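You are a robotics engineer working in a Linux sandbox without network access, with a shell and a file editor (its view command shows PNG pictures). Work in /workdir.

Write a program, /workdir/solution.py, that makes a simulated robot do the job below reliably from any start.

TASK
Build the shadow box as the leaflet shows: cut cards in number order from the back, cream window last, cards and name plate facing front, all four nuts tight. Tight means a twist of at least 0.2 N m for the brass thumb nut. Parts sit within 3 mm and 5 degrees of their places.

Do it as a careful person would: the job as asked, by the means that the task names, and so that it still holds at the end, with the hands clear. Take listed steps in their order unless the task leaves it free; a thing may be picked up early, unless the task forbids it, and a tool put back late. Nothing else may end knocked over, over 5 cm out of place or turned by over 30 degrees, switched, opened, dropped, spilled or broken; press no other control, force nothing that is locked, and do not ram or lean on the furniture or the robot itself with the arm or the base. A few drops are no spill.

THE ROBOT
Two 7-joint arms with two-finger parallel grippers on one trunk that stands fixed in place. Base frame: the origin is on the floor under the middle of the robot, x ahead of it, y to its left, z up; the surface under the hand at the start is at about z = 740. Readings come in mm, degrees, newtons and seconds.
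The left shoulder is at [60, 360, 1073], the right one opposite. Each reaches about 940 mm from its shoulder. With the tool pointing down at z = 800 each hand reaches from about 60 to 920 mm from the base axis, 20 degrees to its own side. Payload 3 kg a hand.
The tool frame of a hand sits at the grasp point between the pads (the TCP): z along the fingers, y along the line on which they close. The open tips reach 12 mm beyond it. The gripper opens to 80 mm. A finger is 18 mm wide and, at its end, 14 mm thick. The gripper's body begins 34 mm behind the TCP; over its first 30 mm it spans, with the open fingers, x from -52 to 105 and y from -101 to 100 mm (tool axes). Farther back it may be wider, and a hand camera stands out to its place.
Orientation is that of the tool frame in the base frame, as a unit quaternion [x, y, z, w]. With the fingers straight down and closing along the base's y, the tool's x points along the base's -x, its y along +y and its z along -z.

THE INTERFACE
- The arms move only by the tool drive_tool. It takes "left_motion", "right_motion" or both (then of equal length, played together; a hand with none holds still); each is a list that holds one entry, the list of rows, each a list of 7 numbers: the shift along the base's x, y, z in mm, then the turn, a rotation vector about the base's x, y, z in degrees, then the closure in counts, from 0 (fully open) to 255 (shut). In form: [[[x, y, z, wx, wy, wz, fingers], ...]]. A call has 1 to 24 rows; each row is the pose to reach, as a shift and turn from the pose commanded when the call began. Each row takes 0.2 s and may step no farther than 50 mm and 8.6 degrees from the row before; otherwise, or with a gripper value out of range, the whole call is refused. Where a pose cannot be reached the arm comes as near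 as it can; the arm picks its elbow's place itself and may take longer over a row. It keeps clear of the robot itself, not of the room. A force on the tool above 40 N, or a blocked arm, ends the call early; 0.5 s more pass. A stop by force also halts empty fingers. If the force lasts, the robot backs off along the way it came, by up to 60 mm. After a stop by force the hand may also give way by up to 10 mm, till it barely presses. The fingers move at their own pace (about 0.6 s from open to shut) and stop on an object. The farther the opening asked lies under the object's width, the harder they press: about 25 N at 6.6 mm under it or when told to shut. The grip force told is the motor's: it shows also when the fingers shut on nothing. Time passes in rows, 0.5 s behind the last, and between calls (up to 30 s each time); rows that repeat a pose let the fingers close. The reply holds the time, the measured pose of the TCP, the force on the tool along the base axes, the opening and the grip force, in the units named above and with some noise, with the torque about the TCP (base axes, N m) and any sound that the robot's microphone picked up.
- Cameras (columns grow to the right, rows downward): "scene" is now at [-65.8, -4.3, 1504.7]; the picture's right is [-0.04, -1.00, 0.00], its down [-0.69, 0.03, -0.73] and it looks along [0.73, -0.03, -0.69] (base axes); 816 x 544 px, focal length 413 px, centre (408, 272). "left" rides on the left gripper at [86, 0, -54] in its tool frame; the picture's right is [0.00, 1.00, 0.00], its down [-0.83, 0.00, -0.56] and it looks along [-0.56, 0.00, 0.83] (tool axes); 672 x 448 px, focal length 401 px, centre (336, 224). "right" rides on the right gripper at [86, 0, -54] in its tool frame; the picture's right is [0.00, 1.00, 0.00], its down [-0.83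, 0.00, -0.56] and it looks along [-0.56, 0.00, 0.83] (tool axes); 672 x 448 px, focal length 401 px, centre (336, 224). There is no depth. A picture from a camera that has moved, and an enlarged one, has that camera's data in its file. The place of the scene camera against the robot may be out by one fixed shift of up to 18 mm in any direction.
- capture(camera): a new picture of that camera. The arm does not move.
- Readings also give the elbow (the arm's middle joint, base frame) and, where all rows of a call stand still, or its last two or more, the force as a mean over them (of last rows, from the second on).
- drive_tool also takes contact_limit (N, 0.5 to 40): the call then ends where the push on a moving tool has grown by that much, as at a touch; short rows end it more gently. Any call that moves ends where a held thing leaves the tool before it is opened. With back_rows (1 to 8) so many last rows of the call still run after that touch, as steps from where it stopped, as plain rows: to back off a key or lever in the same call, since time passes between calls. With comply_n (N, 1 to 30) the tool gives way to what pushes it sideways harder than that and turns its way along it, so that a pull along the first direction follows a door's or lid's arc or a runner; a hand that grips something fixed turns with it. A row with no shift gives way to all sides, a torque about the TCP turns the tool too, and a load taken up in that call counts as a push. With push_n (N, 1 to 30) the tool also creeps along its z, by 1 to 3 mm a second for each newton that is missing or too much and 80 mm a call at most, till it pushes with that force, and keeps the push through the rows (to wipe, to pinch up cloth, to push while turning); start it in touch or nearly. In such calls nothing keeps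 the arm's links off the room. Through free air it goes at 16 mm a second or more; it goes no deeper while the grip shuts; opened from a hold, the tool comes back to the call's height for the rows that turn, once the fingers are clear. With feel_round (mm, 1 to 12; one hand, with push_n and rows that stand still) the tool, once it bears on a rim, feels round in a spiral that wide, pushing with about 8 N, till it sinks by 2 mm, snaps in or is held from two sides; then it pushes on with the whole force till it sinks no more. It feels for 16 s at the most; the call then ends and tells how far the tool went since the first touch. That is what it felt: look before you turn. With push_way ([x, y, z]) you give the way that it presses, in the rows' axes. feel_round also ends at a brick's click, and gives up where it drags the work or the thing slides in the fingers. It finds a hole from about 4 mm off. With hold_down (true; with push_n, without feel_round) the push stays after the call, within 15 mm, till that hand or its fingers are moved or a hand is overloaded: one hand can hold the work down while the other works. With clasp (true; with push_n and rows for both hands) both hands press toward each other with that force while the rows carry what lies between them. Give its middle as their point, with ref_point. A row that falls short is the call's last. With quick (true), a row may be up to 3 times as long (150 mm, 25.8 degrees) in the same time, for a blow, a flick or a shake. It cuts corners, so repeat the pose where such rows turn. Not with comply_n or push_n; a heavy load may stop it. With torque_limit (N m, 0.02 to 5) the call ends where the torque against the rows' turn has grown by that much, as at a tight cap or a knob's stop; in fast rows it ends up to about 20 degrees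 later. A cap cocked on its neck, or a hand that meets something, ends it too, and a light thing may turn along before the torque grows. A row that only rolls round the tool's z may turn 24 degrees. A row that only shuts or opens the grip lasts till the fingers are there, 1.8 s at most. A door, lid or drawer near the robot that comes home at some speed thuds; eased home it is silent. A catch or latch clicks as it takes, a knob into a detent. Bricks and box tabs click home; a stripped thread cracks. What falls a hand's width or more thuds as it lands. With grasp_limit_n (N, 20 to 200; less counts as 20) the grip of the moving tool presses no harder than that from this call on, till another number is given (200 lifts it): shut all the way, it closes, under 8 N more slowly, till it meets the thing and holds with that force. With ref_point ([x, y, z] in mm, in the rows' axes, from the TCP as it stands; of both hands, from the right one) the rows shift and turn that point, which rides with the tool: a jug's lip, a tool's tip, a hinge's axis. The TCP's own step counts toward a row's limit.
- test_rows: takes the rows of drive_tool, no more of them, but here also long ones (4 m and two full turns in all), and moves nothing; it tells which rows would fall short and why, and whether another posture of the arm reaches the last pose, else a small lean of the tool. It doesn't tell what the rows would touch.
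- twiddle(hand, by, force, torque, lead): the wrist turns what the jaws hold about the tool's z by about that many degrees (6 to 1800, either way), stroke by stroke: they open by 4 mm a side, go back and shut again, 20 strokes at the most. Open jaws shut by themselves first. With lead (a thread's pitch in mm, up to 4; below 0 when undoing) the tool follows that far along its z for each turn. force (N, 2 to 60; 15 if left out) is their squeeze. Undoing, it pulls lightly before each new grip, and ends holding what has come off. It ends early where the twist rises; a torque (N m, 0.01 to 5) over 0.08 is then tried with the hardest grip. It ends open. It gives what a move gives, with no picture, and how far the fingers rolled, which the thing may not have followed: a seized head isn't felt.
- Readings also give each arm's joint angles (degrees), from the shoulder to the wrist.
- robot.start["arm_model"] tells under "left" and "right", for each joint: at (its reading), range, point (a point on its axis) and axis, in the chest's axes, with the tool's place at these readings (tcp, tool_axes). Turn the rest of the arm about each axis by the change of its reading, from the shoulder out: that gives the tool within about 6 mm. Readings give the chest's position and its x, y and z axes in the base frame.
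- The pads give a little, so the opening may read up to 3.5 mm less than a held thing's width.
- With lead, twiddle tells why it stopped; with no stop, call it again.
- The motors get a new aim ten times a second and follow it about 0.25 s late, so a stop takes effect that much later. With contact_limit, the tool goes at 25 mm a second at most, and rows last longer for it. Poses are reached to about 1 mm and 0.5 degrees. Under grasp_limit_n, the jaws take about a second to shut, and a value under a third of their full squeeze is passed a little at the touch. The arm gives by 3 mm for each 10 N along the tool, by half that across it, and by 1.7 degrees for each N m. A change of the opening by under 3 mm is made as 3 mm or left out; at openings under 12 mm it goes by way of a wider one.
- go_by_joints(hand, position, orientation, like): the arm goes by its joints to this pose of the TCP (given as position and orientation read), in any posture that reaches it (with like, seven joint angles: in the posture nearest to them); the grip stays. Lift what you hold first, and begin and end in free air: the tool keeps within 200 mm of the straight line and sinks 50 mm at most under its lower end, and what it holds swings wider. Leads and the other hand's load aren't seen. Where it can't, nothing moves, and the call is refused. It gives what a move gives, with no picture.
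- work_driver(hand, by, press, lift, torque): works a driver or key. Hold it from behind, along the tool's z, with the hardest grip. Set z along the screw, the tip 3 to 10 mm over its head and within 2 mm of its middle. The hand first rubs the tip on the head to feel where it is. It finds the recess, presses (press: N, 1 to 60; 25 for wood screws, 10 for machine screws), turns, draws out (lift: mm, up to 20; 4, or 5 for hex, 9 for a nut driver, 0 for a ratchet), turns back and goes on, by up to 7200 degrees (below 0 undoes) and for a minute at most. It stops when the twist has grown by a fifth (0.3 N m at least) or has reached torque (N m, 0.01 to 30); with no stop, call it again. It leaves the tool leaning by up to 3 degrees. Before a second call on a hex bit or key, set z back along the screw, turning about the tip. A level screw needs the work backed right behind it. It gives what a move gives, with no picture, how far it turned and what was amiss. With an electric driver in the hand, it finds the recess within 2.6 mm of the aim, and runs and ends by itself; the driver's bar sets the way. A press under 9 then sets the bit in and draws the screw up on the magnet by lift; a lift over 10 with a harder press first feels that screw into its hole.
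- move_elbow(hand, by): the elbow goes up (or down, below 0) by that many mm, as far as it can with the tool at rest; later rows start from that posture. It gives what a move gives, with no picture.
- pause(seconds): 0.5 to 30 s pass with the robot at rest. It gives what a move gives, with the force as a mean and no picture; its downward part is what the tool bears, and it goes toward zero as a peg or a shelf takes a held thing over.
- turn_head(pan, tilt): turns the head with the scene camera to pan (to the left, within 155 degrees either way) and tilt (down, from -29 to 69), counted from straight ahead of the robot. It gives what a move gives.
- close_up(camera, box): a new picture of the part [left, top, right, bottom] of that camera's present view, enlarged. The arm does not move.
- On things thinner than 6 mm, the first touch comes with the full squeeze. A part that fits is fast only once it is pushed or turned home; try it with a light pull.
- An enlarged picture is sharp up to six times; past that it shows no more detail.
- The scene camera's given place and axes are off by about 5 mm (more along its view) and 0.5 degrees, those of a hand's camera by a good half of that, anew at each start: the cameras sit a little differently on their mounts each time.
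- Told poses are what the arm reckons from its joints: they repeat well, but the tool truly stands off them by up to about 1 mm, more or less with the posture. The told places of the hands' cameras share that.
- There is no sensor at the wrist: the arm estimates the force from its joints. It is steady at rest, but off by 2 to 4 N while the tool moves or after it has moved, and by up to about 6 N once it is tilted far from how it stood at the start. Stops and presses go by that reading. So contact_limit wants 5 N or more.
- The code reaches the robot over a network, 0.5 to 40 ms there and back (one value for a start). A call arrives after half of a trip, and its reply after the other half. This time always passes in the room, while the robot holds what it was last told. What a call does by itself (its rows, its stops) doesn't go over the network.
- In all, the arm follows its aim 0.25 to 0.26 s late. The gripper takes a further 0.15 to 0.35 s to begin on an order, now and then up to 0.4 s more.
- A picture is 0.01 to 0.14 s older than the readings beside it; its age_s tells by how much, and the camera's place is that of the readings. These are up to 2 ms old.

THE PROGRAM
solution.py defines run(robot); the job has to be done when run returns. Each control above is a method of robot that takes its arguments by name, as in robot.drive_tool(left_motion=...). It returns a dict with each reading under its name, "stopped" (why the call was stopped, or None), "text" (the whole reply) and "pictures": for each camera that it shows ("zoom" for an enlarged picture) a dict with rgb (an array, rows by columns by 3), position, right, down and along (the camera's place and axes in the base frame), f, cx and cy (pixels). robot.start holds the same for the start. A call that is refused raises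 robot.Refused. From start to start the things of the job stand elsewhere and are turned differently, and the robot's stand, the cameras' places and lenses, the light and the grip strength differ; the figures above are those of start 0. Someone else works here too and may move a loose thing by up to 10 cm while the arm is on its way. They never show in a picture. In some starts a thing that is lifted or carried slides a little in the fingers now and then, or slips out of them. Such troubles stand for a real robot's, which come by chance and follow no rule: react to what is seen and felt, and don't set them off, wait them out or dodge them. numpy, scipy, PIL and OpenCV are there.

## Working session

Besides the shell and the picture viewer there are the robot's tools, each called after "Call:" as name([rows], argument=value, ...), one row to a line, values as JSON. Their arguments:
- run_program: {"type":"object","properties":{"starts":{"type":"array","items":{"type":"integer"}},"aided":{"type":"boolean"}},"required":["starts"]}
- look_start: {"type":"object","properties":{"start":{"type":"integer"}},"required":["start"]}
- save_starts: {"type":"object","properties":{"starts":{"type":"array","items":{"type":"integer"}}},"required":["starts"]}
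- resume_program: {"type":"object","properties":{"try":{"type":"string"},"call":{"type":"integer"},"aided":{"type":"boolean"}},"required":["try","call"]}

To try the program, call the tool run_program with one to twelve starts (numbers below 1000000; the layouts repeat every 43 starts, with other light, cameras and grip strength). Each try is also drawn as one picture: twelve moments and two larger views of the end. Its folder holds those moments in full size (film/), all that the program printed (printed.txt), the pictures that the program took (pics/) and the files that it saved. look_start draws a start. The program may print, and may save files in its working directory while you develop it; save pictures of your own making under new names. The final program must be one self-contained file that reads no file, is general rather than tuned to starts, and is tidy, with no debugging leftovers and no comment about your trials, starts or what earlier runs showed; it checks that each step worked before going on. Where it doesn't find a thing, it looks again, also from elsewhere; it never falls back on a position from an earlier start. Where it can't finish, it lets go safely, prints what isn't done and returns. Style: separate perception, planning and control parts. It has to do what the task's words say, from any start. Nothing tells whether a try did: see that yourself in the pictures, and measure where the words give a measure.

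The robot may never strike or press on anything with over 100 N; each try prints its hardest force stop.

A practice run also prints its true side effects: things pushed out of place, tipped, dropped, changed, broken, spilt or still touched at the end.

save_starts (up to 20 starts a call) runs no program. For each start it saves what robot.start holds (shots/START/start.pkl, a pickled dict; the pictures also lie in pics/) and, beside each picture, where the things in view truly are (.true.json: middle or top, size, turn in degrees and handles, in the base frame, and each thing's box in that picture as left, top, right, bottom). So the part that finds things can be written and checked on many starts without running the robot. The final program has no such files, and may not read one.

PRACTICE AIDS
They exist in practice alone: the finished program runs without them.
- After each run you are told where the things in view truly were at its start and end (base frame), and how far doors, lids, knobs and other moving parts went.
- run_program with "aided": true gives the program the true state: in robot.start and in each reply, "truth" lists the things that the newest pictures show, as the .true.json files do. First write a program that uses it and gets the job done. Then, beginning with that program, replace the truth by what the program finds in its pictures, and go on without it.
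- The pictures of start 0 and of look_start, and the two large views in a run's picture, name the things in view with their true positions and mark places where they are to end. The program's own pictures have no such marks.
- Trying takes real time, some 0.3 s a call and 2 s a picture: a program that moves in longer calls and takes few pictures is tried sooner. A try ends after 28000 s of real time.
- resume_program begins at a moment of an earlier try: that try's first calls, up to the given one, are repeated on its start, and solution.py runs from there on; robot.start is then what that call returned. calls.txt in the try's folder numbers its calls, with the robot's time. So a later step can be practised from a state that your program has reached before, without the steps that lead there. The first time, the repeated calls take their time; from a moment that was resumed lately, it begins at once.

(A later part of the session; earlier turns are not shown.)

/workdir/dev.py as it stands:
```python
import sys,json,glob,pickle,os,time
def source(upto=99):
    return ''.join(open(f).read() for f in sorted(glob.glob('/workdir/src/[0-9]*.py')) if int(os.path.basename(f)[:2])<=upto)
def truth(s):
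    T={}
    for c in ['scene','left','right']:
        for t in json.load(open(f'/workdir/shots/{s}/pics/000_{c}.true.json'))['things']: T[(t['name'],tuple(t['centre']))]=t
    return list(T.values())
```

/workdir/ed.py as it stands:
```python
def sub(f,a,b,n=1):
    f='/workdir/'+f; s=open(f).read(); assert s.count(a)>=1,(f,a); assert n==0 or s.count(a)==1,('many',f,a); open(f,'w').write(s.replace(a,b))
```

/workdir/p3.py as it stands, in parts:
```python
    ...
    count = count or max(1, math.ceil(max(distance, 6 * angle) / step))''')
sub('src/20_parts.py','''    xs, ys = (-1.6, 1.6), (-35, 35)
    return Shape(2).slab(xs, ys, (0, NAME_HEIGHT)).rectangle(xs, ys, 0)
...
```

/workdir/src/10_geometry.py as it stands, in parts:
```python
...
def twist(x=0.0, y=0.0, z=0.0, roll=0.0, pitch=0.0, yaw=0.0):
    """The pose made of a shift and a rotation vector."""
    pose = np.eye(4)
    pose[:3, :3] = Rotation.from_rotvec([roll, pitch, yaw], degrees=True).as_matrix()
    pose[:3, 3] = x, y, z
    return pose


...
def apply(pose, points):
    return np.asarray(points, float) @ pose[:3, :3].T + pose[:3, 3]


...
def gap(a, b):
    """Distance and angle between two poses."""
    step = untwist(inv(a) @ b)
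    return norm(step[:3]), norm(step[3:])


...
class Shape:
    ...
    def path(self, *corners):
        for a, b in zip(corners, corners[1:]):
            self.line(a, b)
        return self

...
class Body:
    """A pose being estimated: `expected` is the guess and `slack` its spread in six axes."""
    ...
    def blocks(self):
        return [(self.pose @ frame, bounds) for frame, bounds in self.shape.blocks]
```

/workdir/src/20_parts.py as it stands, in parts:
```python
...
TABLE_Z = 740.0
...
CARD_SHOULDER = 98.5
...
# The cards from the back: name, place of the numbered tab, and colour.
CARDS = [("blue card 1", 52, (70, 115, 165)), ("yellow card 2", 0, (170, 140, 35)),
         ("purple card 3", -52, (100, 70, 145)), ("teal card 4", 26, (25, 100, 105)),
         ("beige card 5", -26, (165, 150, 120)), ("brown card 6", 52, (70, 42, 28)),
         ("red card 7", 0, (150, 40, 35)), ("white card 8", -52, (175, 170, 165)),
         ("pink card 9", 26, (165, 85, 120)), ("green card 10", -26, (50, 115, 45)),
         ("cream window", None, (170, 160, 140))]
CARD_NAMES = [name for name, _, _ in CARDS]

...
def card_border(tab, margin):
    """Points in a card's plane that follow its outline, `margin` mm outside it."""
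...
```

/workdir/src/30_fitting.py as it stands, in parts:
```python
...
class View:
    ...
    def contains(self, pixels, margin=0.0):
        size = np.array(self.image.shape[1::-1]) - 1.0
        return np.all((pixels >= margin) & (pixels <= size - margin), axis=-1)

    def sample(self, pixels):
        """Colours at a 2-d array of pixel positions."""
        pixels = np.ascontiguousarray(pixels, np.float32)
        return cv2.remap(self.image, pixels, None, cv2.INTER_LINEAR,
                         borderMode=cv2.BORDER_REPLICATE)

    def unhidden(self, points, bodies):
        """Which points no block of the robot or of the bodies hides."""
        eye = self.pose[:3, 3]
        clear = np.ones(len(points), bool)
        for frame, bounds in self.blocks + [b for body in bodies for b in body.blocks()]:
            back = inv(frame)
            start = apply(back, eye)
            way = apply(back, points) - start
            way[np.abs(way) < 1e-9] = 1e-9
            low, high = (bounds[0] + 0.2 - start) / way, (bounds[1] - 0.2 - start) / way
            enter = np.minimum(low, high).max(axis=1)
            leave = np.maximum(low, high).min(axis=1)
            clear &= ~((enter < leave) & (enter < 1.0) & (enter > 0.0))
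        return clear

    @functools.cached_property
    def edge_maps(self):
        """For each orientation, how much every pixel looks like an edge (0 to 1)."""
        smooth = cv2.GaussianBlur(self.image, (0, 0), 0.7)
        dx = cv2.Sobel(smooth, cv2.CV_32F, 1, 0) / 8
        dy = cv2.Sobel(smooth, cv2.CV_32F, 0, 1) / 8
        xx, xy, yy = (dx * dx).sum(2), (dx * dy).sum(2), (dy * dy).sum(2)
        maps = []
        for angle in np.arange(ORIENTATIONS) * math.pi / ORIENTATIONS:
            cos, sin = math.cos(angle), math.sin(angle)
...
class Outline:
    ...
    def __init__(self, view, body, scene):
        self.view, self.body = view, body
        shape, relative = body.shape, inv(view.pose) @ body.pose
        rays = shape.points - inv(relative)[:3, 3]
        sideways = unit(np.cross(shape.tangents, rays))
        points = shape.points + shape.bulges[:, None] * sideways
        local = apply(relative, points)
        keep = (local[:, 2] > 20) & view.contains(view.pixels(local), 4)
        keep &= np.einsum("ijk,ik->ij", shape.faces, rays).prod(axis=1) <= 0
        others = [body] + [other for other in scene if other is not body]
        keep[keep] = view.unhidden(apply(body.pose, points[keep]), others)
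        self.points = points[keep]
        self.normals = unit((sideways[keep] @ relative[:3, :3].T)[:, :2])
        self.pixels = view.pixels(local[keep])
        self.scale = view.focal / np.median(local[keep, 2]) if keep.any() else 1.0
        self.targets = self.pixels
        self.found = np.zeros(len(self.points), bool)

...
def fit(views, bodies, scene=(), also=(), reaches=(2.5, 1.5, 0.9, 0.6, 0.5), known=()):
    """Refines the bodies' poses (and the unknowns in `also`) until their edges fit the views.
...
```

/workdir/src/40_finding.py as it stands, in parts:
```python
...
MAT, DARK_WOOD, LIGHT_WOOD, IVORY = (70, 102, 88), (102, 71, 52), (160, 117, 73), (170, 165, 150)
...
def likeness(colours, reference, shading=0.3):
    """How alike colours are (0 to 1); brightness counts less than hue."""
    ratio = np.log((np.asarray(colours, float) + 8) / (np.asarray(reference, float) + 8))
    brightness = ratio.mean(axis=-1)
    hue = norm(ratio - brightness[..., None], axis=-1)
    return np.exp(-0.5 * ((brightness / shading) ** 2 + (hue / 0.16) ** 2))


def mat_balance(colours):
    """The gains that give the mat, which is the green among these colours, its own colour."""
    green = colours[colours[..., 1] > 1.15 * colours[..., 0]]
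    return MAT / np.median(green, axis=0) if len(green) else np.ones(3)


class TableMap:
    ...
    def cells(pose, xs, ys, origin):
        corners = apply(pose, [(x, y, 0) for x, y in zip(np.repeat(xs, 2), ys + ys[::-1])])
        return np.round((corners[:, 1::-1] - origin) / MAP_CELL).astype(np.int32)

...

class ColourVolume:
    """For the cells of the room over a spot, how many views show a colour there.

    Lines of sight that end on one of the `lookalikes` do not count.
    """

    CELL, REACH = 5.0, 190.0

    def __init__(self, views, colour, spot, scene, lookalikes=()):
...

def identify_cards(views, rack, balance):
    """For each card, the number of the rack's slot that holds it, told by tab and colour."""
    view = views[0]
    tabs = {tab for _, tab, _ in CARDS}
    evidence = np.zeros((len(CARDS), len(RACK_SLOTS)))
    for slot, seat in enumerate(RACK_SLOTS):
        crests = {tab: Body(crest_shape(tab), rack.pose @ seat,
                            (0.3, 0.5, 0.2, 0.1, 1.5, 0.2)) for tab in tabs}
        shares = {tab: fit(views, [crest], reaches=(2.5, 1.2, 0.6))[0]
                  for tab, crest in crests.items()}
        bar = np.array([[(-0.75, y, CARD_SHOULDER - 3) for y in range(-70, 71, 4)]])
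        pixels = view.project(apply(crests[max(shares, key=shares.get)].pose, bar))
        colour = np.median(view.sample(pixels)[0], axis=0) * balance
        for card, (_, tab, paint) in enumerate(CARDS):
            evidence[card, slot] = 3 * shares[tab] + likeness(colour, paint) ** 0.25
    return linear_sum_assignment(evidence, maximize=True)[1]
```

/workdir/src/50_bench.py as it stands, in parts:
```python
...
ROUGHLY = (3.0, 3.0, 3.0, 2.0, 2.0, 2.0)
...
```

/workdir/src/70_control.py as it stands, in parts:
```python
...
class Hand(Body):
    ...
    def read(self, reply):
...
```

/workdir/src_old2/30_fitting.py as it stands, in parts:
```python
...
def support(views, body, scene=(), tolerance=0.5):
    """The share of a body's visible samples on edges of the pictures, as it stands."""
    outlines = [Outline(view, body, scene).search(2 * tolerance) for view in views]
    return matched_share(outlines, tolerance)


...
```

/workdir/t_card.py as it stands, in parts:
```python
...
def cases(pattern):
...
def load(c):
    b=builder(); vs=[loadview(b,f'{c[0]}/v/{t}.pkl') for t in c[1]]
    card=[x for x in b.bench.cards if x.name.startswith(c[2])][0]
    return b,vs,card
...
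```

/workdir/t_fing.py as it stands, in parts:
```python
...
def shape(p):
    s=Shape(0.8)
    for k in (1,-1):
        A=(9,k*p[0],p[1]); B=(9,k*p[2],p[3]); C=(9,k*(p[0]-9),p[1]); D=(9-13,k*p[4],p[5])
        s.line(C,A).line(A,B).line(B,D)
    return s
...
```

```bash
cd /workdir; cat harness.py off.py build.py; echo ------; cat t_card.py; echo -----; cat t_card2.py; echo ----; cat drops.py e11.py e10.py full.py
```

```text
# ---- development harness ----
import pickle, time, os, sys, json, traceback
np.set_printoptions(suppress=True, linewidth=200, precision=2)
def support(views, body, scene=(), tolerance=0.5):
    """The share of a body's visible samples on edges of the pictures, as it stands."""
    outlines = [Outline(view, body, scene).search(2 * tolerance) for view in views]
    return matched_share(outlines)


class Proxy:
    def __init__(s, robot, count=0):
        s.r=robot; s.start=robot.start; s.Refused=robot.Refused; s.count=count; s.last=robot.start; s.verbose=False
    drop=None
    def dropping(s,k):
        """practice only: lets go of the held thing after s.drop[1] mm of carrying"""
        hand,left,width=s.drop; key=hand+'_motion'
        if key not in k or k[key][0][0][6]!=255: return None
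        rows=[list(x) for x in k[key][0]]; at=np.zeros(3)
        for i,row in enumerate(rows):
            left-=norm(row[:3]-at); at=np.array(row[:3])
            if left<=0: break
        else: s.drop=hand,left,width; return None
        s.drop=None; rows=rows[:i+3]
        for row in rows[max(0,i-1):]: row[6]=max(0,int(255*(1-(width+9)/80)))
        s.r.drive_tool(**{key:[rows]}); r=s.r.drive_tool(**{key:[[[0,0,0,0,0,0,255]]]}); s.count+=1
        r=dict(r); r['stopped']='the held thing left the tool (practice)'; return r
    def __getattr__(s, name):
        def call(**k):
            r=s.dropping(k) if name=='drive_tool' and s.drop else None
            if r is None: r=getattr(s.r,name)(**k)
            s.count+=1
            if 'left_position' in r: s.last=r
            for h in ('left','right'):
                q=r.get(h+'_joint angles')
                if q and name in('drive_tool','move_elbow') and (h+'_motion' in k or k.get('hand')==h) and (name=='move_elbow' or q[6]>110 or q[6]<-200 or q[5]<12 or abs(q[4])>150): log('POSTURE',name,h,q,r[h+'_elbow'],r[h+'_position'])
            if r.get('stopped'): log('STOPPED',name,r['stopped'][:110],r.get('left_position'),r.get('right_position'))
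            extra=[l for l in r['text'].split('\n') if not any(w in l for w in ('_position','orientation','_ft_','moment','gripper','chest','head pan','mean force','joint','elbow','time:'))]
            if name not in('capture','close_up') and (extra and (s.verbose or any(w in r['text'].lower() for w in ('sound','thud','reach','click','crack')) or name!='drive_tool')): log(name,extra)
            return r
        return call
P=None; VIEWS=[0]
def log(*a): print(f"[{P.count} t={P.last['time']:.0f}]" if P else '',*a,flush=True)
def draw(view,bodies,scene=(),k=1.0):
    im=cv2.resize(view.image.astype(np.uint8)[:,:,::-1].copy(),None,fx=k,fy=k,interpolation=cv2.INTER_CUBIC)
    for b in bodies:
        o=Outline(view,b,list(bodies)+list(scene)).search(1.0)
        for p,m in zip(o.pixels,o.matched()):
            cv2.circle(im,tuple((((p+.5)*k-.5)*16).astype(int)),14,(0,255,0) if m else (0,0,255),-1,cv2.LINE_AA,4)
    return im
def wrap_all():
    os.makedirs('v',exist_ok=True); os.makedirs('o',exist_ok=True)
    _v=Cameras._view
    def view(self,picture,camera):
        v=_v(self,picture,camera); v.tag=f'{P.count:04d}_{camera}'
        pickle.dump(dict(picture={k:(x if k!='rgb' else cv2.imencode('.png',x)[1]) for k,x in picture.items()},camera=camera,blocks=v.blocks,state=state(B)),open(f'v/{v.tag}.pkl','wb'))
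        return v
    Cameras._view=view
    _t=Bench.track
    def track(self,fixture,views,*a):
        before=fixture.pose; t=time.time(); r=_t(self,fixture,views,*a)
        log('track',fixture.name,a,[v.tag for v in views],round(r,2),untwist(fixture.pose)[[0,1,5]],'moved',untwist(inv(before)@fixture.pose)[[0,1,5]],f'{time.time()-t:.1f}s')
        if r<0.7:
            b,o=self.assembly(fixture)
            for v in views: cv2.imwrite(f'o/{v.tag}_t.jpg',draw(v,[b],o))
        return r
    Bench.track=track
    _m=Bench.measure
    def measure(self,things,views,*a,**k):
        self.predict(); before=[t.pose for t in things]; r=_m(self,things,views,*a,**k)
        log('measure',[v.tag for v in views],'sway',*[untwist(v.sway.pose)[:3] for v in views[:2]])
        for t,b,x in zip(things,before,r): print('      ',t.name,round(x,2),untwist(inv(b)@t.pose))
        for v in views: cv2.imwrite(f'o/{v.tag}_m.jpg',draw(v,things,self.things))
        return r
    Bench.measure=measure
    _c=Bench.calibrate
    def calibrate(self,a,b,c):
        t=time.time(); r=_c(self,a,b,c); print('      pads',[round(support([v],x),2) for v,x in c],'sways',*[untwist(v.sway.pose)[:3] for v in b]); log('calibrate',r,f'{time.time()-t:.1f}s')
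        for c,m in B.cameras.mounts.items(): print('      ',c,untwist(m.pose))
        for f in self.fixtures: print('      ',f.name,untwist(f.pose))
        print('      ',[c.name.split()[0] for c in sorted(self.cards,key=lambda c:c.seat[0,3])])
        return r
    Bench.calibrate=calibrate
    def logged(cls,name,show):
        f=getattr(cls,name)
        def g(self,*a,**k):
            r=f(self,*a,**k); log(name,show(self,r,*a,**k)); return r
        setattr(cls,name,g)
    logged(Arms,'feel',lambda s,r,h,p,f:f'limit {f} left {r:.1f} force {h.force} at {h.pose[:3,3]}')
    logged(Bench,'_adopt',lambda s,r,n,v,body,h,play,best:f'{n.name} {getattr(h,"name","table")} {untwist(body.pose)} support {support(v,body,s.others(n)):.2f} best {best:.2f} -> {r:.2f}')
    logged(Arms,'feel_round',lambda s,r,h:f'force {h.force} at {h.pose[:3,3]}')
    logged(Arms,'twiddle',lambda s,r,h,*a:f'{a} {r} force {h.force} at {h.pose[:3,3]} roll {h.roll}')
    logged(Arms,'cinch',lambda s,r,h,*a:f'at {h.pose[:3,3]} roll {h.roll}')
    _g=Arms.grip
    def grip(self,o):
        _g(self,o)
        if min(o.values())==0: log('grip',[(h.opening,P.last[h.name+'_gripper_force']) for h in o])
    Arms.grip=grip
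    _p=Builder.persist
    def persist(self,action,*a):
        name=action.__name__+''.join(f'{self.steps.index(x)}' for x in a); log('=====',name,*[x.part.name for x in a])
        _p(self,action,*a); mark(name)
    Builder.persist=persist
    _b=Builder.back_off
    def back_off(self):
        log('SETBACK',sys.exc_info()[1]); 
        if B.cameras.wide is not None: B.cameras._capture('scene')
        _b(self)
    Builder.back_off=back_off
Step.__eq__=object.__eq__
def state(b):
    return dict(stores={t.name:t.store[1] for t in b.bench.things},lost={t.name:t.lost for t in b.bench.things},shand=[s.hand.name for s in b.steps],
        things={t.name:(getattr(t.holder,'name','table'),t.seat,t.play,t.relative) for t in b.bench.things},mounts={c:m.pose for c,m in b.cameras.mounts.items()},
        hands={h.name:(h.aim,h.closure,h.pose,h.opening) for h in b.arms.hands},count=P.count,on_hand={h.name:p for h,p in b.cameras.on_hand.items()},
        wide=None if b.cameras.wide is None else (b.cameras.wide.told,b.cameras.wide.focal,b.cameras.wide.centre),
        extra={k:v for k,v in vars(b).items() if k not in('arms','cameras','bench','steps') and isinstance(v,(int,float,bool,np.ndarray,type(None)))})
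def restore(b,s):
    names={t.name:t for t in b.bench.things}; names.update({h.name:h for h in b.arms.hands}); names['table']=TABLE
    for h in b.arms.hands: h.aim,h.closure,h.pose,h.opening=s['hands'][h.name]
    for t in b.bench.things: h,seat,play,*rel=s['things'][t.name]; t.put(names[h],seat,play); t.relative=(rel+[seat])[0]; t.predict()
    for c,m in b.cameras.mounts.items(): m.pose=s['mounts'][c]
    b.cameras.on_hand.update({names[h]:p for h,p in s.get('on_hand',{}).items()})
    if s['wide']:
        w=View(dict(rgb=np.zeros((544,816,3)),f=1,cx=0,cy=0,right=[1,0,0],down=[0,1,0],along=[0,0,1],position=[0,0,0]),b.cameras.mounts['scene'],None,[])
        w.told,w.focal,w.centre=s['wide']; b.cameras.wide=w
    vars(b).update(s['extra'])
    for f in b.bench.fixtures: f.play=ON_TABLE
    if 'stores' in s:
        for t in b.bench.things: t.store=t.store[0],s['stores'][t.name],t.store[2]; t.lost=s['lost'][t.name]
        for st,h in zip(b.steps,s['shand']): st.hand=names[h]
def mark(name):
    pickle.dump(state(B),open(f'mark_{name}.pkl','wb')); log('MARK',name)
def begin(robot,resume=None):
    global P,B
    P=Proxy(robot); B=Builder(P); wrap_all()
    if resume:
        s=pickle.load(open('/workdir/runs/'+resume,'rb')); P.count=s['count']; restore(B,s)
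    return B
def truth(*words):
    r=P.capture(camera='scene')
    for t in r.get('truth',[]):
        if any(w in t['name'] for w in words): print('   truth',t['name'],t['centre'],t['yaw'],t['tilt'],t.get('foot_top_z'))

def plan_drops(shares):
    """shares: {step number: share of the carry after which the part is let go}"""
    _l=Builder.lift
    def lift(self,step,grasp):
        i=self.steps.index(step)
        if i in shares:
            level,_,gate=step.pick_poses(step.part.pose,grasp); end=step.place_poses(self.bench.base.pose,grasp)[1]
            total=gap(level,gate)[0]+gap(gate,end)[0]; d=max(30,shares.pop(i)*total)
            P.drop=step.hand.name,d,step.width; log('will drop',step.part.name,'after',round(d),'of',round(total))
        return _l(self,step,grasp)
    Builder.lift=lift
def seeded(robot): return np.random.default_rng(int(abs(robot.start['right_position'][0]*1000+robot.start['pictures']['scene']['f']*7777))%100000)
"""offline helpers: load a saved view with its state"""
import pickle,cv2,numpy as np
from dev import source
exec(source()); exec(open('/workdir/harness.py').read())
class Fake:
    Refused=Exception
    start=pickle.load(open('/workdir/shots/26/start.pkl','rb'))
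def builder(s=26):
    f=Fake(); f.start=pickle.load(open(f'/workdir/shots/{s}/start.pkl','rb')); return Builder(f)
def loadview(b,path,setstate=True):
    d=pickle.load(open(path,'rb'))
    if setstate: restore(b,d['state'])
    pic=dict(d['picture']); pic['rgb']=cv2.imdecode(pic['rgb'],1)
    v=View(pic,b.cameras.mounts[d['camera']],(0.4,0.4,0.4,0.04,0.04,0.04),d['blocks']); v.tag=path.split('/')[-1][:-4]
    if d['camera']!='scene':
        h=getattr(b.arms,d['camera']); v.hand=h
        v.told[:3,3]+=d['state']['hands'][h.name][2][:3,3]-(v.told@inv(b.cameras.on_hand.setdefault(h,inv(d['state']['hands'][h.name][2])@v.told)))[:3,3]
    return v
"""python3 build.py [script]: writes solution.py; with a script, a development build."""
import sys
from dev import source
text=source()
if len(sys.argv)>1:
    text+='\n'+open('/workdir/harness.py').read()+'\n'+open(sys.argv[1]).read()
open('/workdir/solution.py','w').write(text)
compile(text,'solution.py','exec')
------
from off import *
import re,glob,ast
def cases(pattern):
    out=[]
    for run in sorted(glob.glob(pattern)):
        L=open(run+'/printed.txt').read().split('\n'); pend=[]
        for l in L:
            m=re.match(r"\[\d+ t=\d+\] (?:measure|hunt) (\['\d+_scene'(?:, '\d+_left'){3,}\])",l)
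            if m and (not pend or pend[-1]!=m.group(1)): pend.append(m.group(1))
            m=re.search(r'RESULT\s+\d+ (\w+) truth (\(.*?\)|None) found',l)
            if m:
                for k,p in enumerate(pend): out.append((run,ast.literal_eval(p),m.group(1),ast.literal_eval(m.group(2)),k))
                pend=[]
    return out
def load(c):
    b=builder(); vs=[loadview(b,f'{c[0]}/v/{t}.pkl') for t in c[1]]
    card=[x for x in b.bench.cards if x.name.startswith(c[2])][0]
    return b,vs,card
if __name__=='__main__':
    C=cases('runs/054*'); rows=[]
    for c in [C[0],[x for x in C if x[2]=='teal'][0],[x for x in C if x[2]=='beige'][0]]:
        b,vs,card=load(c); _,tab,paint=CARDS[b.bench.cards.index(card)]
        top=np.hstack([cv2.resize(v.image,(480,320)) for v in vs]); 
        lk=np.hstack([cv2.resize(likeness(v.image*mat_balance(v.image),paint,0.6),(480,320)) for v in vs])
        rows+=[top[:,:,::-1]*0.45+np.dstack([lk*0,lk*0,lk*0])+lk[...,None]*200]
        print(c[2],c[3],[mat_balance(v.image) for v in vs])
    cv2.imwrite('/tmp/m1.png',np.vstack(rows).clip(0,255))
-----
from t_card import *
import collections
C=cases('runs/055*'); print(len(C)); D=collections.defaultdict(list); data=[]
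for c in C:
    f=f'{c[0]}/v/{c[1][0]}_true.pk'
    if not os.path.exists(f): continue
    b,vs,card=load(c); pose=pickle.load(open(f,'rb')); _,tab,paint=CARDS[b.bench.cards.index(card)]
    pts=apply(pose,card_border(tab,-3)); others=b.bench.others(card)
    for v in vs:
        px=v.project(pts); ok=v.contains(px)&v.unhidden(pts,others)
        facing=abs(unit(v.pose[:3,3]-pts.mean(0))@pose[:3,0])
        if ok.sum()>6 and facing>0.25:
            D[c[2]].append(np.r_[np.median(v.sample(px[None])[0][ok]*mat_balance(v.image),axis=0),'scene' in v.tag])
for k,v in D.items():
    v=np.array(v); paint=[p for n,_,p in CARDS if n.startswith(k)][0]
    print(k,paint,len(v)); 
    for r in v[np.argsort(v[:,:3].sum(1))][np.linspace(0,len(v)-1,5).astype(int)]: print('    ',r[:3].round(),int(r[3]),likeness(r[:3],paint,0.6).round(2),end='')
    print()
----
ATTEMPTS=4
def drop_cards(b,rng,first,low=15,high=200,share=1.0):
    out=[]; plan={}
    _l=Builder.lift
    def lift(self,step,grasp):
        i=self.steps.index(step)
        if i in plan:
            d=plan.pop(i); P.drop=step.hand.name,d,step.width; log('will drop',step.part.name,'after',round(d))
        return _l(self,step,grasp)
    Builder.lift=lift
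    _s=Builder.search
    def search(self,step):
        word=step.part.name.split()[0]
        t=[t for t in P.capture(camera='scene').get('truth',[]) if word in t['name']]
        t=(t[0]['centre'],t[0]['yaw'],t[0]['tilt']) if t else None
        mark(f'lost{self.steps.index(step)}_{P.count}')
        try: _s(self,step)
        finally:
            p=step.part
            out.append(f'   {P.count} {word} truth {t} found {None if p.lost else (apply(p.pose,(0,0,55.3)).round(),round(heading(p.pose)),round(tilt(p.pose)),getattr(p.holder,"name","table"))}'); log('RESULT',out[-1])
    Builder.search=search
    for i in range(first,13):
        step=b.steps[i]; d=None
        if not step.part.lost and rng.random()<share: plan[i]=d=rng.uniform(low,high)
        try: b.persist(b.install,step); out.append(f'{step.part.name} drop {d and round(d)} ok')
        except Setback as s:
            out.append(f'{step.part.name} drop {d and round(d)} FAILED {s}'); mark(f'fail{i}'); b.back_off(); b.put_back(step); b.park(*b.arms.hands)
            b.cameras.zoom(b.bench.outline(b.bench.rack),30)
            if sum('FAILED' in x for x in out)>=3: break
        P.drop=None
    print(*out,sep='\n')
ATTEMPTS=4
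def drop_cards(b,rng,first,low=15,high=200,share=1.0):
    out=[]; plan={}
    _l=Builder.lift
    def lift(self,step,grasp):
        i=self.steps.index(step)
        if i in plan:
            d=plan.pop(i); P.drop=step.hand.name,d,step.width; log('will drop',step.part.name,'after',round(d))
        return _l(self,step,grasp)
    Builder.lift=lift
    _s=Builder.search
    def search(self,step):
        word=step.part.name.split()[0]
        t=[t for t in P.capture(camera='scene').get('truth',[]) if word in t['name']]
        t=(t[0]['centre'],t[0]['yaw'],t[0]['tilt']) if t else None
        mark(f'lost{self.steps.index(step)}_{P.count}')
        try: _s(self,step)
        finally:
            p=step.part
            out.append(f'   {P.count} {word} truth {t} found {None if p.lost else (apply(p.pose,(0,0,55.3)).round(),round(heading(p.pose)),round(tilt(p.pose)),getattr(p.holder,"name","table"))}'); log('RESULT',out[-1])
    Builder.search=search
    for i in range(first,13):
        step=b.steps[i]; d=None
        if not step.part.lost and rng.random()<share: plan[i]=d=rng.uniform(low,high)
        try: b.persist(b.install,step); out.append(f'{step.part.name} drop {d and round(d)} ok')
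        except Setback as s:
            out.append(f'{step.part.name} drop {d and round(d)} FAILED {s}'); mark(f'fail{i}'); b.back_off(); b.put_back(step); b.park(*b.arms.hands)
            b.cameras.zoom(b.bench.outline(b.bench.rack),30)
            if sum('FAILED' in x for x in out)>=3: break
        P.drop=None
    print(*out,sep='\n')
def aided_search(self,part,views,spot,seat,entry):
    word=part.name.split()[0]; log('hunt',[v.tag for v in views])
    self.measure(self.fixtures,views)
    t=[t for t in P.capture(camera='scene').get('truth',[]) if word in t['name']]
    if not t: return 0
    t=t[0]; found=[]
    for s in (1,-1):
        pose=twist(*t['centre'],yaw=t['yaw']+90)@twist(pitch=s*t['tilt'])@twist(z=-55.3)
        body=Body(part.shape,pose,(1,1,1,3,1,1)); found.append((fit(views,[body],self.others(part))[0],s,body.pose))
    share,s,pose=max(found,key=lambda x:x[0]); log('signs',[round(f[0],2) for f in found],t['foot_top_z'])
    pickle.dump(pose,open(f'v/{views[0].tag}_true.pk','wb'))
    if gap(pose,part.store[0].pose@part.store[1])[0]<4: part.put(*part.store)
    else: part.put(TABLE,inv(TABLE.pose)@pose,LEANING)
    return 1
Bench.search=aided_search
def run(robot):
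    b=begin(robot)
    try:
        b.persist(b.survey); b.persist(b.bring_base)
        for s in b.steps[:2]: b.persist(b.install,s)
        drop_cards(b,seeded(robot),2,15,190,0.8)
    except Exception: traceback.print_exc(file=sys.stdout)
ATTEMPTS=4
def drop_cards(b,rng,first,low=15,high=200,share=1.0):
    out=[]; plan={}
    _l=Builder.lift
    def lift(self,step,grasp):
        i=self.steps.index(step)
        if i in plan:
            d=plan.pop(i); P.drop=step.hand.name,d,step.width; log('will drop',step.part.name,'after',round(d))
        return _l(self,step,grasp)
    Builder.lift=lift
    _s=Builder.search
    def search(self,step):
        word=step.part.name.split()[0]
        t=[t for t in P.capture(camera='scene').get('truth',[]) if word in t['name']]
        t=(t[0]['centre'],t[0]['yaw'],t[0]['tilt']) if t else None
        mark(f'lost{self.steps.index(step)}_{P.count}')
        try: _s(self,step)
        finally:
            p=step.part
            out.append(f'   {P.count} {word} truth {t} found {None if p.lost else (apply(p.pose,(0,0,55.3)).round(),round(heading(p.pose)),round(tilt(p.pose)),getattr(p.holder,"name","table"))}'); log('RESULT',out[-1])
    Builder.search=search
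    for i in range(first,13):
        step=b.steps[i]; d=None
        if not step.part.lost and rng.random()<share: plan[i]=d=rng.uniform(low,high)
        try: b.persist(b.install,step); out.append(f'{step.part.name} drop {d and round(d)} ok')
        except Setback as s:
            out.append(f'{step.part.name} drop {d and round(d)} FAILED {s}'); mark(f'fail{i}'); b.back_off(); b.put_back(step); b.park(*b.arms.hands)
            b.cameras.zoom(b.bench.outline(b.bench.rack),30)
            if sum('FAILED' in x for x in out)>=3: break
        P.drop=None
    print(*out,sep='\n')
def run(robot):
    b=begin(robot,'053_start100/mark_slip.pkl'); b.back_off()
    try: drop_cards(b,np.random.default_rng(1),4)
    except Exception: traceback.print_exc(file=sys.stdout)
QUICK=False
def run(robot):
    b=begin(robot)
    try: b.build(); log('BUILT')
    except Setback as s:
        log('GAVE UP',s); P.capture(camera='scene')
        try: b.give_up()
        except Exception: traceback.print_exc(file=sys.stdout)
    except Exception: traceback.print_exc(file=sys.stdout)
```

```bash
cd /workdir; python3 build.py; python3 lint.py | head -1; nproc; time python3 t_card2.py; grep -h RESULT runs/055*/printed.txt | cut -c1-150
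```

```text
undefined: set()
2
34
blue (70, 115, 165) 3
     [ 73. 106. 137.] 0 0.63     [ 73. 106. 137.] 0 0.63     [ 83. 122. 149.] 0 0.53     [ 83. 122. 149.] 0 0.53     [ 92. 130. 161.] 1 0.47
yellow (170, 140, 35) 8
     [121.  97.  23.] 0 0.85     [124.  97.  26.] 0 0.8     [126.  99.  22.] 0 0.81     [126.  99.  28.] 0 0.76     [133. 109.  31.] 1 0.74
purple (100, 70, 145) 11
     [90. 73. 85.] 0 0.04     [119. 105. 103.] 0 0.01     [114.  96. 150.] 0 0.51     [123. 104. 157.] 0 0.42     [142. 120. 179.] 1 0.36
teal (25, 100, 105) 6
     [40. 87. 85.] 1 0.02     [43. 90. 86.] 1 0.01     [43. 95. 94.] 1 0.03     [47. 96. 89.] 0 0.01     [ 53. 103.  99.] 0 0.01
beige (165, 150, 120) 8
     [111. 105.  79.] 1 0.81     [117. 106.  78.] 1 0.79     [130. 111.  84.] 0 0.8     [187. 174. 145.] 0 0.94     [214. 202. 170.] 1 0.84
brown (70, 42, 28) 14
     [63. 42. 29.] 0 0.83     [71. 46. 32.] 0 0.92     [95. 68. 51.] 0 0.52     [102.  72.  52.] 0 0.56     [118.  82.  60.] 1 0.5
red (150, 40, 35) 24
     [134.  47.  43.] 1 0.39     [153.  53.  50.] 0 0.41     [158.  55.  52.] 0 0.4     [173.  59.  55.] 1 0.47     [195.  68.  64.] 1 0.35
white (175, 170, 165) 11
     [160. 157. 150.] 0 0.99     [184. 178. 173.] 1 1.0     [196. 196. 190.] 0 0.97     [198. 199. 193.] 0 0.96     [239. 240. 232.] 1 0.86
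green (50, 115, 45) 4
     [ 72. 127.  60.] 0 0.53     [ 72. 127.  60.] 0 0.53     [ 74. 133.  63.] 0 0.59     [ 76. 133.  65.] 0 0.5     [ 89. 155.  75.] 1 0.45
cream (170, 160, 140) 7
     [182. 175. 158.] 0 0.96     [190. 183. 168.] 0 0.93     [211. 204. 188.] 0 0.87     [219. 209. 192.] 0 0.88     [238. 234. 213.] 1 0.78
pink (165, 85, 120) 3
     [174. 101. 120.] 0 0.76     [174. 101. 120.] 0 0.76     [175. 102. 120.] 0 0.76     [175. 102. 120.] 0 0.76     [179. 106. 124.] 0 0.73
[115 t=179] RESULT    115 blue truth ([739.0, 187.0, 807.0], -90.0, 3) found (array([737., 187., 807.]), 0, 2, 'rack')
[163 t=243] RESULT    163 yellow truth ([556.0, 220.0, 819.0], -90.0, 17) found (array([557., 221., 819.]), 0, 17, 'table')
[213 t=310] RESULT    213 purple truth ([680.0, 194.0, 819.0], -90.0, 17) found (array([680., 194., 820.]), 0, 17, 'table')
[264 t=382] RESULT    264 teal truth ([694.0, 136.0, 820.0], -90.0, 13) found (array([694., 136., 820.]), 0, 13, 'table')
[314 t=447] RESULT    314 beige truth ([604.0, 198.0, 819.0], -90.0, 17) found (array([604., 198., 820.]), 0, 17, 'table')
[364 t=516] RESULT    364 brown truth ([742.0, 223.0, 815.0], -90.0, 29) found (array([742., 223., 814.]), 0, 30, 'table')
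[389 t=553] RESULT    389 brown truth ([733.0, 227.0, 805.0], -87.0, 47) found (array([733., 227., 805.]), 3, 47, 'table')
[423 t=589] RESULT    423 red truth ([547.0, 212.0, 816.0], -90.0, 7) found (array([547., 212., 817.]), 0, 5, 'table')
[452 t=635] RESULT    452 red truth ([479.0, -90.0, 895.0], -92.0, 31) found (array([479., -90., 895.]), -2, 31, 'table')
[140 t=222] RESULT    140 yellow truth ([555.0, 211.0, 819.0], -90.0, 17) found (array([555., 211., 819.]), 0, 17, 'table')
[189 t=286] RESULT    189 purple truth ([680.0, 195.0, 819.0], -90.0, 16) found (array([680., 195., 820.]), 0, 17, 'table')
[251 t=368] RESULT    251 teal truth ([769.0, 194.0, 818.0], -90.0, 14) found (array([769., 194., 818.]), 0, 14, 'table')
[300 t=434] RESULT    300 beige truth ([635.0, 209.0, 819.0], -92.0, 17) found (array([634., 209., 819.]), -2, 18, 'table')
[351 t=505] RESULT    351 brown truth ([714.0, 188.0, 808.0], -90.0, 2) found (array([714., 187., 807.]), 0, 2, 'rack')
[399 t=565] RESULT    399 red truth ([576.0, 226.0, 813.0], -90.0, 31) found (array([576., 226., 814.]), 0, 31, 'table')
[434 t=614] RESULT    434 red truth ([516.0, 226.0, 757.0], -103.0, 73) found (array([515., 226., 758.]), -12, 73, 'table')
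[465 t=650] RESULT    465 white truth ([642.0, 188.0, 807.0], -90.0, 0) found (array([644., 187., 807.]), 0, 2, 'rack')
[534 t=742] RESULT    534 green truth ([648.0, 221.0, 767.0], -86.0, 90) found (array([648., 221., 767.]), 115, 90, 'table')
[572 t=784] RESULT    572 cream truth ([693.0, 191.0, 821.0], -90.0, 0) found (array([693., 191., 820.]), 0, 0, 'table')
[607 t=827] RESULT    607 cream truth ([752.0, 192.0, 767.0], -90.0, 90) found (array([752., 192., 768.]), 172, 90, 'table')
[137 t=211] RESULT    137 yellow truth ([656.0, 216.0, 819.0], -90.0, 17) found (array([656., 216., 819.]), 0, 17, 'table')
[186 t=279] RESULT    186 purple truth ([765.0, 189.0, 814.0], -90.0, 6) found (array([764., 190., 815.]), 1, 6, 'table')
[234 t=344] RESULT    234 teal truth ([804.0, 196.0, 819.0], -93.0, 16) found (array([804., 197., 819.]), -4, 16, 'table')
[283 t=411] RESULT    283 beige truth ([639.0, 198.0, 819.0], -93.0, 17) found (array([639., 198., 819.]), -3, 17, 'table')
[333 t=481] RESULT    333 brown truth ([734.0, 213.0, 818.0], -93.0, 16) found (array([734., 213., 818.]), -3, 16, 'table')
[408 t=591] RESULT    408 red truth ([613.0, 203.0, 815.0], -93.0, 29) found (array([613., 203., 815.]), -3, 29, 'table')
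[433 t=628] RESULT    433 red truth ([603.0, 204.0, 811.0], -93.0, 38) found (array([603., 204., 811.]), -3, 38, 'table')
[460 t=668] RESULT    460 red truth ([547.0, 206.0, 760.0], -86.0, 73) found (array([547., 206., 760.]), -3, 73, 'table')
[136 t=204] RESULT    136 yellow truth ([555.0, 166.0, 819.0], -90.0, 17) found (array([556., 166., 820.]), 0, 17, 'table')
[206 t=297] RESULT    206 teal truth ([768.0, 162.0, 819.0], -90.0, 17) found (array([768., 163., 819.]), 0, 17, 'table')
[277 t=396] RESULT    277 brown truth ([697.0, 168.0, 819.0], -90.0, 16) found (array([697., 168., 820.]), 0, 16, 'table')
[347 t=487] RESULT    347 white truth ([669.0, 147.0, 816.0], -91.0, 27) found (array([668., 147., 816.]), 0, 26, 'table')
[375 t=529] RESULT    375 white truth ([658.0, 143.0, 808.0], -94.0, 42) found (array([657., 143., 808.]), -4, 42, 'table')
[406 t=565] RESULT    406 pink truth ([724.0, 177.0, 811.0], -91.0, 37) found (array([724., 177., 811.]), -1, 38, 'table')
real	0m2.333s
user	0m2.397s
sys	0m0.107s
```

```bash
cd /workdir; cat > /tmp/e1.py <<'EOF'
import re
from ed import sub
sub('src/30_fitting.py','''    def sample(self, pixels):
        """Colours at a 2-d array of pixel positions."""
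        pixels = np.ascontiguousarray(pixels, np.float32)
        return cv2.remap(self.image, pixels, None, cv2.INTER_LINEAR,
                         borderMode=cv2.BORDER_REPLICATE)

    def unhidden(self, points, bodies):
        """Which points no block of the robot or of the bodies hides."""
        eye = self.pose[:3, 3]
        clear = np.ones(len(points), bool)
        for frame, bounds in self.blocks + [b for body in bodies for b in body.blocks()]:
            back = inv(frame)
            start = apply(back, eye)
            way = apply(back, points) - start
            way[np.abs(way) < 1e-9] = 1e-9
            low, high = (bounds[0] + 0.2 - start) / way, (bounds[1] - 0.2 - start) / way
            enter = np.minimum(low, high).max(axis=1)
            leave = np.maximum(low, high).min(axis=1)
            clear &= ~((enter < leave) & (enter < 1.0) & (enter > 0.0))
        return clear
''','''    def sample(self, pixels):
        """Colours at a 2-d array of pixel positions."""
        pixels = np.ascontiguousarray(pixels, np.float32)
        return cv2.remap(self.image, pixels, None, cv2.INTER_LINEAR,
                         borderMode=cv2.BORDER_REPLICATE)

    def first_hits(self, points, bodies):
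        """At what share of the way to each point a block of the robot or of the bodies is met."""
        eye = self.pose[:3, 3]
        first = np.full(len(points), np.inf)
        for frame, bounds in self.blocks + [b for body in bodies for b in body.blocks()]:
            back = inv(frame)
            start = apply(back, eye)
            way = apply(back, points) - start
            way[np.abs(way) < 1e-9] = 1e-9
            low, high = (bounds[0] + 0.2 - start) / way, (bounds[1] - 0.2 - start) / way
            enter = np.minimum(low, high).max(axis=1)
            leave = np.maximum(low, high).min(axis=1)
            first = np.where((enter < np.minimum(leave, first)) & (enter > 0.0), enter, first)
        return first

    def depths(self, bodies):
        """For each pixel, the depth of the nearest block of the robot or of the bodies."""
        rows, columns = np.indices(self.image.shape[:2])[:, 1::3, 1::3]
        rays = np.dstack([(np.dstack([columns, rows]) - self.centre) / self.focal,
                          np.ones(rows.shape)])
        depths = self.first_hits(apply(self.pose, rays.reshape(-1, 3)), bodies)
        return cv2.resize(depths.reshape(rows.shape), self.image.shape[1::-1],
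                          interpolation=cv2.INTER_NEAREST)
''')
sub('src/30_fitting.py','keep[keep] = view.unhidden(apply(body.pose, points[keep]), others)','keep[keep] = view.first_hits(apply(body.pose, points[keep]), others) >= 1')
s=open('src/40_finding.py').read()
a=s.index('class ColourVolume:'); b=s.index('def identify_cards')
s=s[:a]+'''class ColourSearch:
    """Finds a thing round a spot by its colour; what shows on one of the `lookalikes` is left out."""

    def __init__(self, views, colour, spot, scene, lookalikes=()):
        self.random = np.random.default_rng(0)
        self.cells = np.mgrid[-190:190:5, -190:190:5, 0:240:5].reshape(3, -1).T
        self.cells += np.r_[spot[:2], TABLE_Z].astype(int)
        self.maps = []
        for view in views:
            alike = likeness(view.image * mat_balance(view.image), colour, 0.6)
            alike *= np.isinf(cv2.erode(view.depths(lookalikes), np.ones((5, 5))))
            self.maps.append((view, np.minimum(alike, 0.75), view.depths(scene)))

    def votes(self, points):
        """How many views show the colour at each point, and how many see the point at all."""
        votes, witnesses = 0.0, 0
        for view, alike, depths in self.maps:
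            local = apply(inv(view.pose), points)
            pixels = view.pixels(local)
            seen = view.contains(pixels) & (points[..., 2] > TABLE_Z)
            columns, rows = np.moveaxis(np.round(pixels).astype(int), -1, 0) * seen
            seen &= local[..., 2] < depths[rows, columns] + 2
            votes, witnesses = votes + seen * alike[rows, columns], witnesses + seen
        return votes, witnesses

    def breed(self, merit, places, turns):
        """The pose, bred from the given ones, that has most merit."""
        for spread in np.geomspace(8, 0.5, 12):
            scores = merit(lambda points: places[:, None] + points @ turns.inv().as_matrix(), spread)
            parents = np.repeat(np.argsort(-scores)[:200], 20)
            noise = self.random.normal(0, spread, (2, len(parents), 3))
            noise[:, ::20] = 0
            places = places[parents] + noise[0]
            turns = turns[parents] * Rotation.from_rotvec(noise[1], degrees=True)
        return twist(*places[0], *turns[0].as_rotvec(degrees=True))

    def find_card(self, tab):
        """The pose of a card, standing or lying, with many votes on its rim and few round it."""
        count, middle = 40000, np.array([0, 0, CARD_SHOULDER / 2])

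        def merit(placed, spread):
            margin = min(1 + spread, 5)
            inside, outside = [self.votes(placed(card_border(tab, way) - middle))
                               for way in (-margin, margin)]
            return (inside[0] - outside[0]).sum(axis=1)

        leans = np.clip(self.random.uniform(-120, 120, count), -90, 90)
        yaws = self.random.standard_cauchy(count) * (4 + np.abs(leans) / 4)
        turns = Rotation.from_euler("yz", np.c_[leans, yaws], degrees=True)
        likely = self.cells[np.argsort(-self.votes(self.cells)[0])[:1000]]
        rim = self.random.choice(card_border(tab, -4) - middle, count)
        places = self.random.choice(likely, count) - turns.apply(rim)
        return self.breed(merit, places, turns) @ twist(*-middle)


'''+s[b:]
open('src/40_finding.py','w').write(s)
sub('src/20_parts.py',open('src/20_parts.py').read().split('CARDS = [')[1].split('CARD_NAMES')[0],'''("blue card 1", 52, (80, 116, 148)), ("yellow card 2", 0, (150, 120, 30)),
         ("purple card 3", -52, (115, 96, 150)), ("teal card 4", 26, (45, 97, 94)),
         ("beige card 5", -26, (165, 150, 120)), ("brown card 6", 52, (85, 59, 43)),
         ("red card 7", 0, (158, 55, 52)), ("white card 8", -52, (190, 188, 182)),
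         ("pink card 9", 26, (172, 100, 121)), ("green card 10", -26, (72, 130, 62)),
         ("cream window", None, (190, 182, 165))]
''')
EOF
PYTHONPATH=. python3 /tmp/e1.py
cat > t_card3.py <<'EOF'
from t_card import *
import sys
def alikes(b,card,paint):
    paints=zip(b.bench.cards+b.bench.sides,[p for *_,p in CARDS]+[IVORY]*2)
    return [o for o,c in paints if o is not card and likeness(c,paint,0.6)>0.2]
if __name__=='__main__':
  C=cases('runs/055*'); 
  idx=[int(x) for x in sys.argv[1:]] or range(len(C))
  for i in idx:
    c=C[i]; f=f'{c[0]}/v/{c[1][0]}_true.pk'
    if not os.path.exists(f): continue
    b,vs,card=load(c); true=pickle.load(open(f,'rb')); _,tab,paint=CARDS[b.bench.cards.index(card)]
    others=b.bench.others(card); t=time.time()
    cs=ColourSearch(vs,paint,card.pose[:3,3],others,alikes(b,card,paint)); t1=time.time()-t
    pose=cs.find_card(tab); t2=time.time()-t
    def merit(p,m=1.5): return (cs.votes(apply(p,card_border(tab,-m)))[0]-cs.votes(apply(p,card_border(tab,m)))[0]).sum()
    body=Body(card.shape,pose,ROUGHLY); sh,=fit(vs,[body],others)
    top=lambda p: apply(p,(0,tab or 0,110))
    print(i,c[2],'tilt',c[3][2],'err',np.round(gap(pose,true),1),'fit',np.round(gap(body.pose,true),1),'top',norm(top(body.pose)-top(true)).round(1),round(sh,2),'merit',round(merit(pose)),round(merit(body.pose)),'true',round(merit(true)),round(support(vs,Body(card.shape,true),others),2),f'{t1:.1f} {t2:.1f}',flush=True)
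EOF
(python3 t_card3.py $(seq 0 16) > /tmp/a.txt 2>&1 & python3 t_card3.py $(seq 17 33) > /tmp/b.txt 2>&1; wait); cat /tmp/a.txt /tmp/b.txt
```

```text
0 blue tilt 3 err [12.3  0.9] fit [12.7  1.2] top 11.9 0.6 merit 24 22 true 16 0.8 0.8 2.5
1 yellow tilt 17 err [4.  1.5] fit [2.9 0.7] top 2.6 0.8 merit 38 24 true 29 0.46 0.8 2.4
2 purple tilt 17 err [0.6 0.7] fit [0.4 0.4] top 0.6 0.95 merit 57 55 true 57 0.83 0.7 2.4
3 teal tilt 13 err [1.1 0.5] fit [0.8 0.2] top 0.8 0.9 merit 34 32 true 30 0.87 0.8 2.4
4 beige tilt 17 err [74.6 11. ] fit [74.1 11. ] top 53.6 0.28 merit 26 7 true 11 0.77 0.8 2.4
5 brown tilt 29 err [3.9 2.8] fit [1.4 0.8] top 1.3 0.86 merit 73 61 true 62 0.83 0.7 2.4
6 brown tilt 47 err [3.4 3.2] fit [0.1 0.5] top 1.0 0.9 merit 67 53 true 54 0.89 0.7 2.4
7 red tilt 7 err [8.  8.5] fit [8.4 8.6] top 8.4 0.92 merit 62 60 true 16 0.35 0.7 2.5
8 red tilt 31 err [45.7 49.5] fit [45.2 48.9] top 45.0 0.87 merit 87 83 true -3 0.3 0.7 2.5
9 yellow tilt 17 err [2.9 0.9] fit [3.2 1.2] top 1.7 0.72 merit 39 33 true 27 0.93 0.8 2.4
10 purple tilt 16 err [0.9 1.1] fit [0.4 0.1] top 0.2 0.93 merit 58 58 true 57 0.9 0.7 2.3
11 teal tilt 14 err [1.8 1.6] fit [0.4 0.1] top 0.6 0.97 merit 33 22 true 22 0.92 0.8 2.4
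12 beige tilt 17 err [2.4 1.8] fit [3.1 2.1] top 3.7 0.78 merit 37 31 true 24 0.89 0.8 2.5
13 brown tilt 2 err [50.7 29.1] fit [51.9 30.2] top 17.8 0.49 merit 34 24 true 21 0.92 0.8 2.4
14 red tilt 31 err [0.3 0.7] fit [0.2 0.2] top 0.5 0.93 merit 106 105 true 102 0.9 0.8 2.6
15 red tilt 73 err [0.3 0.7] fit [0.4 0.1] top 0.3 0.9 merit 107 106 true 107 0.89 0.8 2.6
16 white tilt 0 err [237.2   5.6] fit [236.8   5.5] top 232.0 0.5 merit 42 39 true 20 0.96 0.9 2.4
17 green tilt 90 err [1.  0.6] fit [0.3 0.1] top 0.3 0.94 merit 94 91 true 92 0.94 0.7 2.3
18 cream tilt 0 err [196.8  16.2] fit [198.1  15.1] top 215.3 0.52 merit 47 42 true 35 0.97 0.8 2.5
19 cream tilt 90 err [1.3 1.6] fit [0.3 0. ] top 0.3 0.88 merit 76 67 true 64 0.87 0.8 2.6
20 yellow tilt 17 err [4.2 1.3] fit [3.3 0.3] top 3.3 0.86 merit 35 25 true 22 0.94 0.8 2.5
21 purple tilt 6 err [7.1 7.2] fit [7.  7.4] top 8.9 0.95 merit 38 34 true 7 0.43 0.8 2.5
22 teal tilt 16 err [2.7 0.5] fit [0.3 0.1] top 0.5 0.9 merit 33 23 true 21 0.91 0.8 2.4
23 beige tilt 17 err [74.4 17.5] fit [75.8 18.3] top 41.1 0.39 merit 26 18 true 9 0.95 0.9 2.4
24 brown tilt 16 err [34.8 16.9] fit [35.1 17.2] top 2.2 0.51 merit 30 23 true 10 0.9 0.9 2.4
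25 red tilt 29 err [0.9 1. ] fit [0.3 0.1] top 0.3 0.88 merit 101 99 true 97 0.88 0.7 2.5
26 red tilt 38 err [0.5 0.3] fit [0.3 0.3] top 0.5 0.93 merit 106 105 true 105 0.9 0.8 2.3
27 red tilt 73 err [0.4 0.6] fit [0.6 0.2] top 0.3 0.96 merit 106 105 true 105 0.96 0.8 2.5
28 yellow tilt 17 err [2.5 0.3] fit [0.2 0. ] top 0.1 0.94 merit 37 21 true 25 0.93 0.8 2.7
29 teal tilt 17 err [1.9 0.9] fit [0.4 0.1] top 0.5 0.92 merit 36 28 true 28 0.9 0.8 2.4
30 brown tilt 16 err [94.9 58.1] fit [91.1 54.1] top 29.1 0.41 merit 31 17 true 16 0.79 0.8 2.4
31 white tilt 27 err [2.  2.7] fit [2.  0.2] top 2.1 0.64 merit 49 33 true 39 0.9 0.9 2.5
32 white tilt 42 err [1.9 2.8] fit [0.3 0.1] top 0.2 0.96 merit 42 34 true 32 0.96 0.8 2.4
33 pink tilt 37 err [1.8 0.7] fit [0.4 0.1] top 0.5 0.92 merit 60 45 true 41 0.87 0.7 2.3
```

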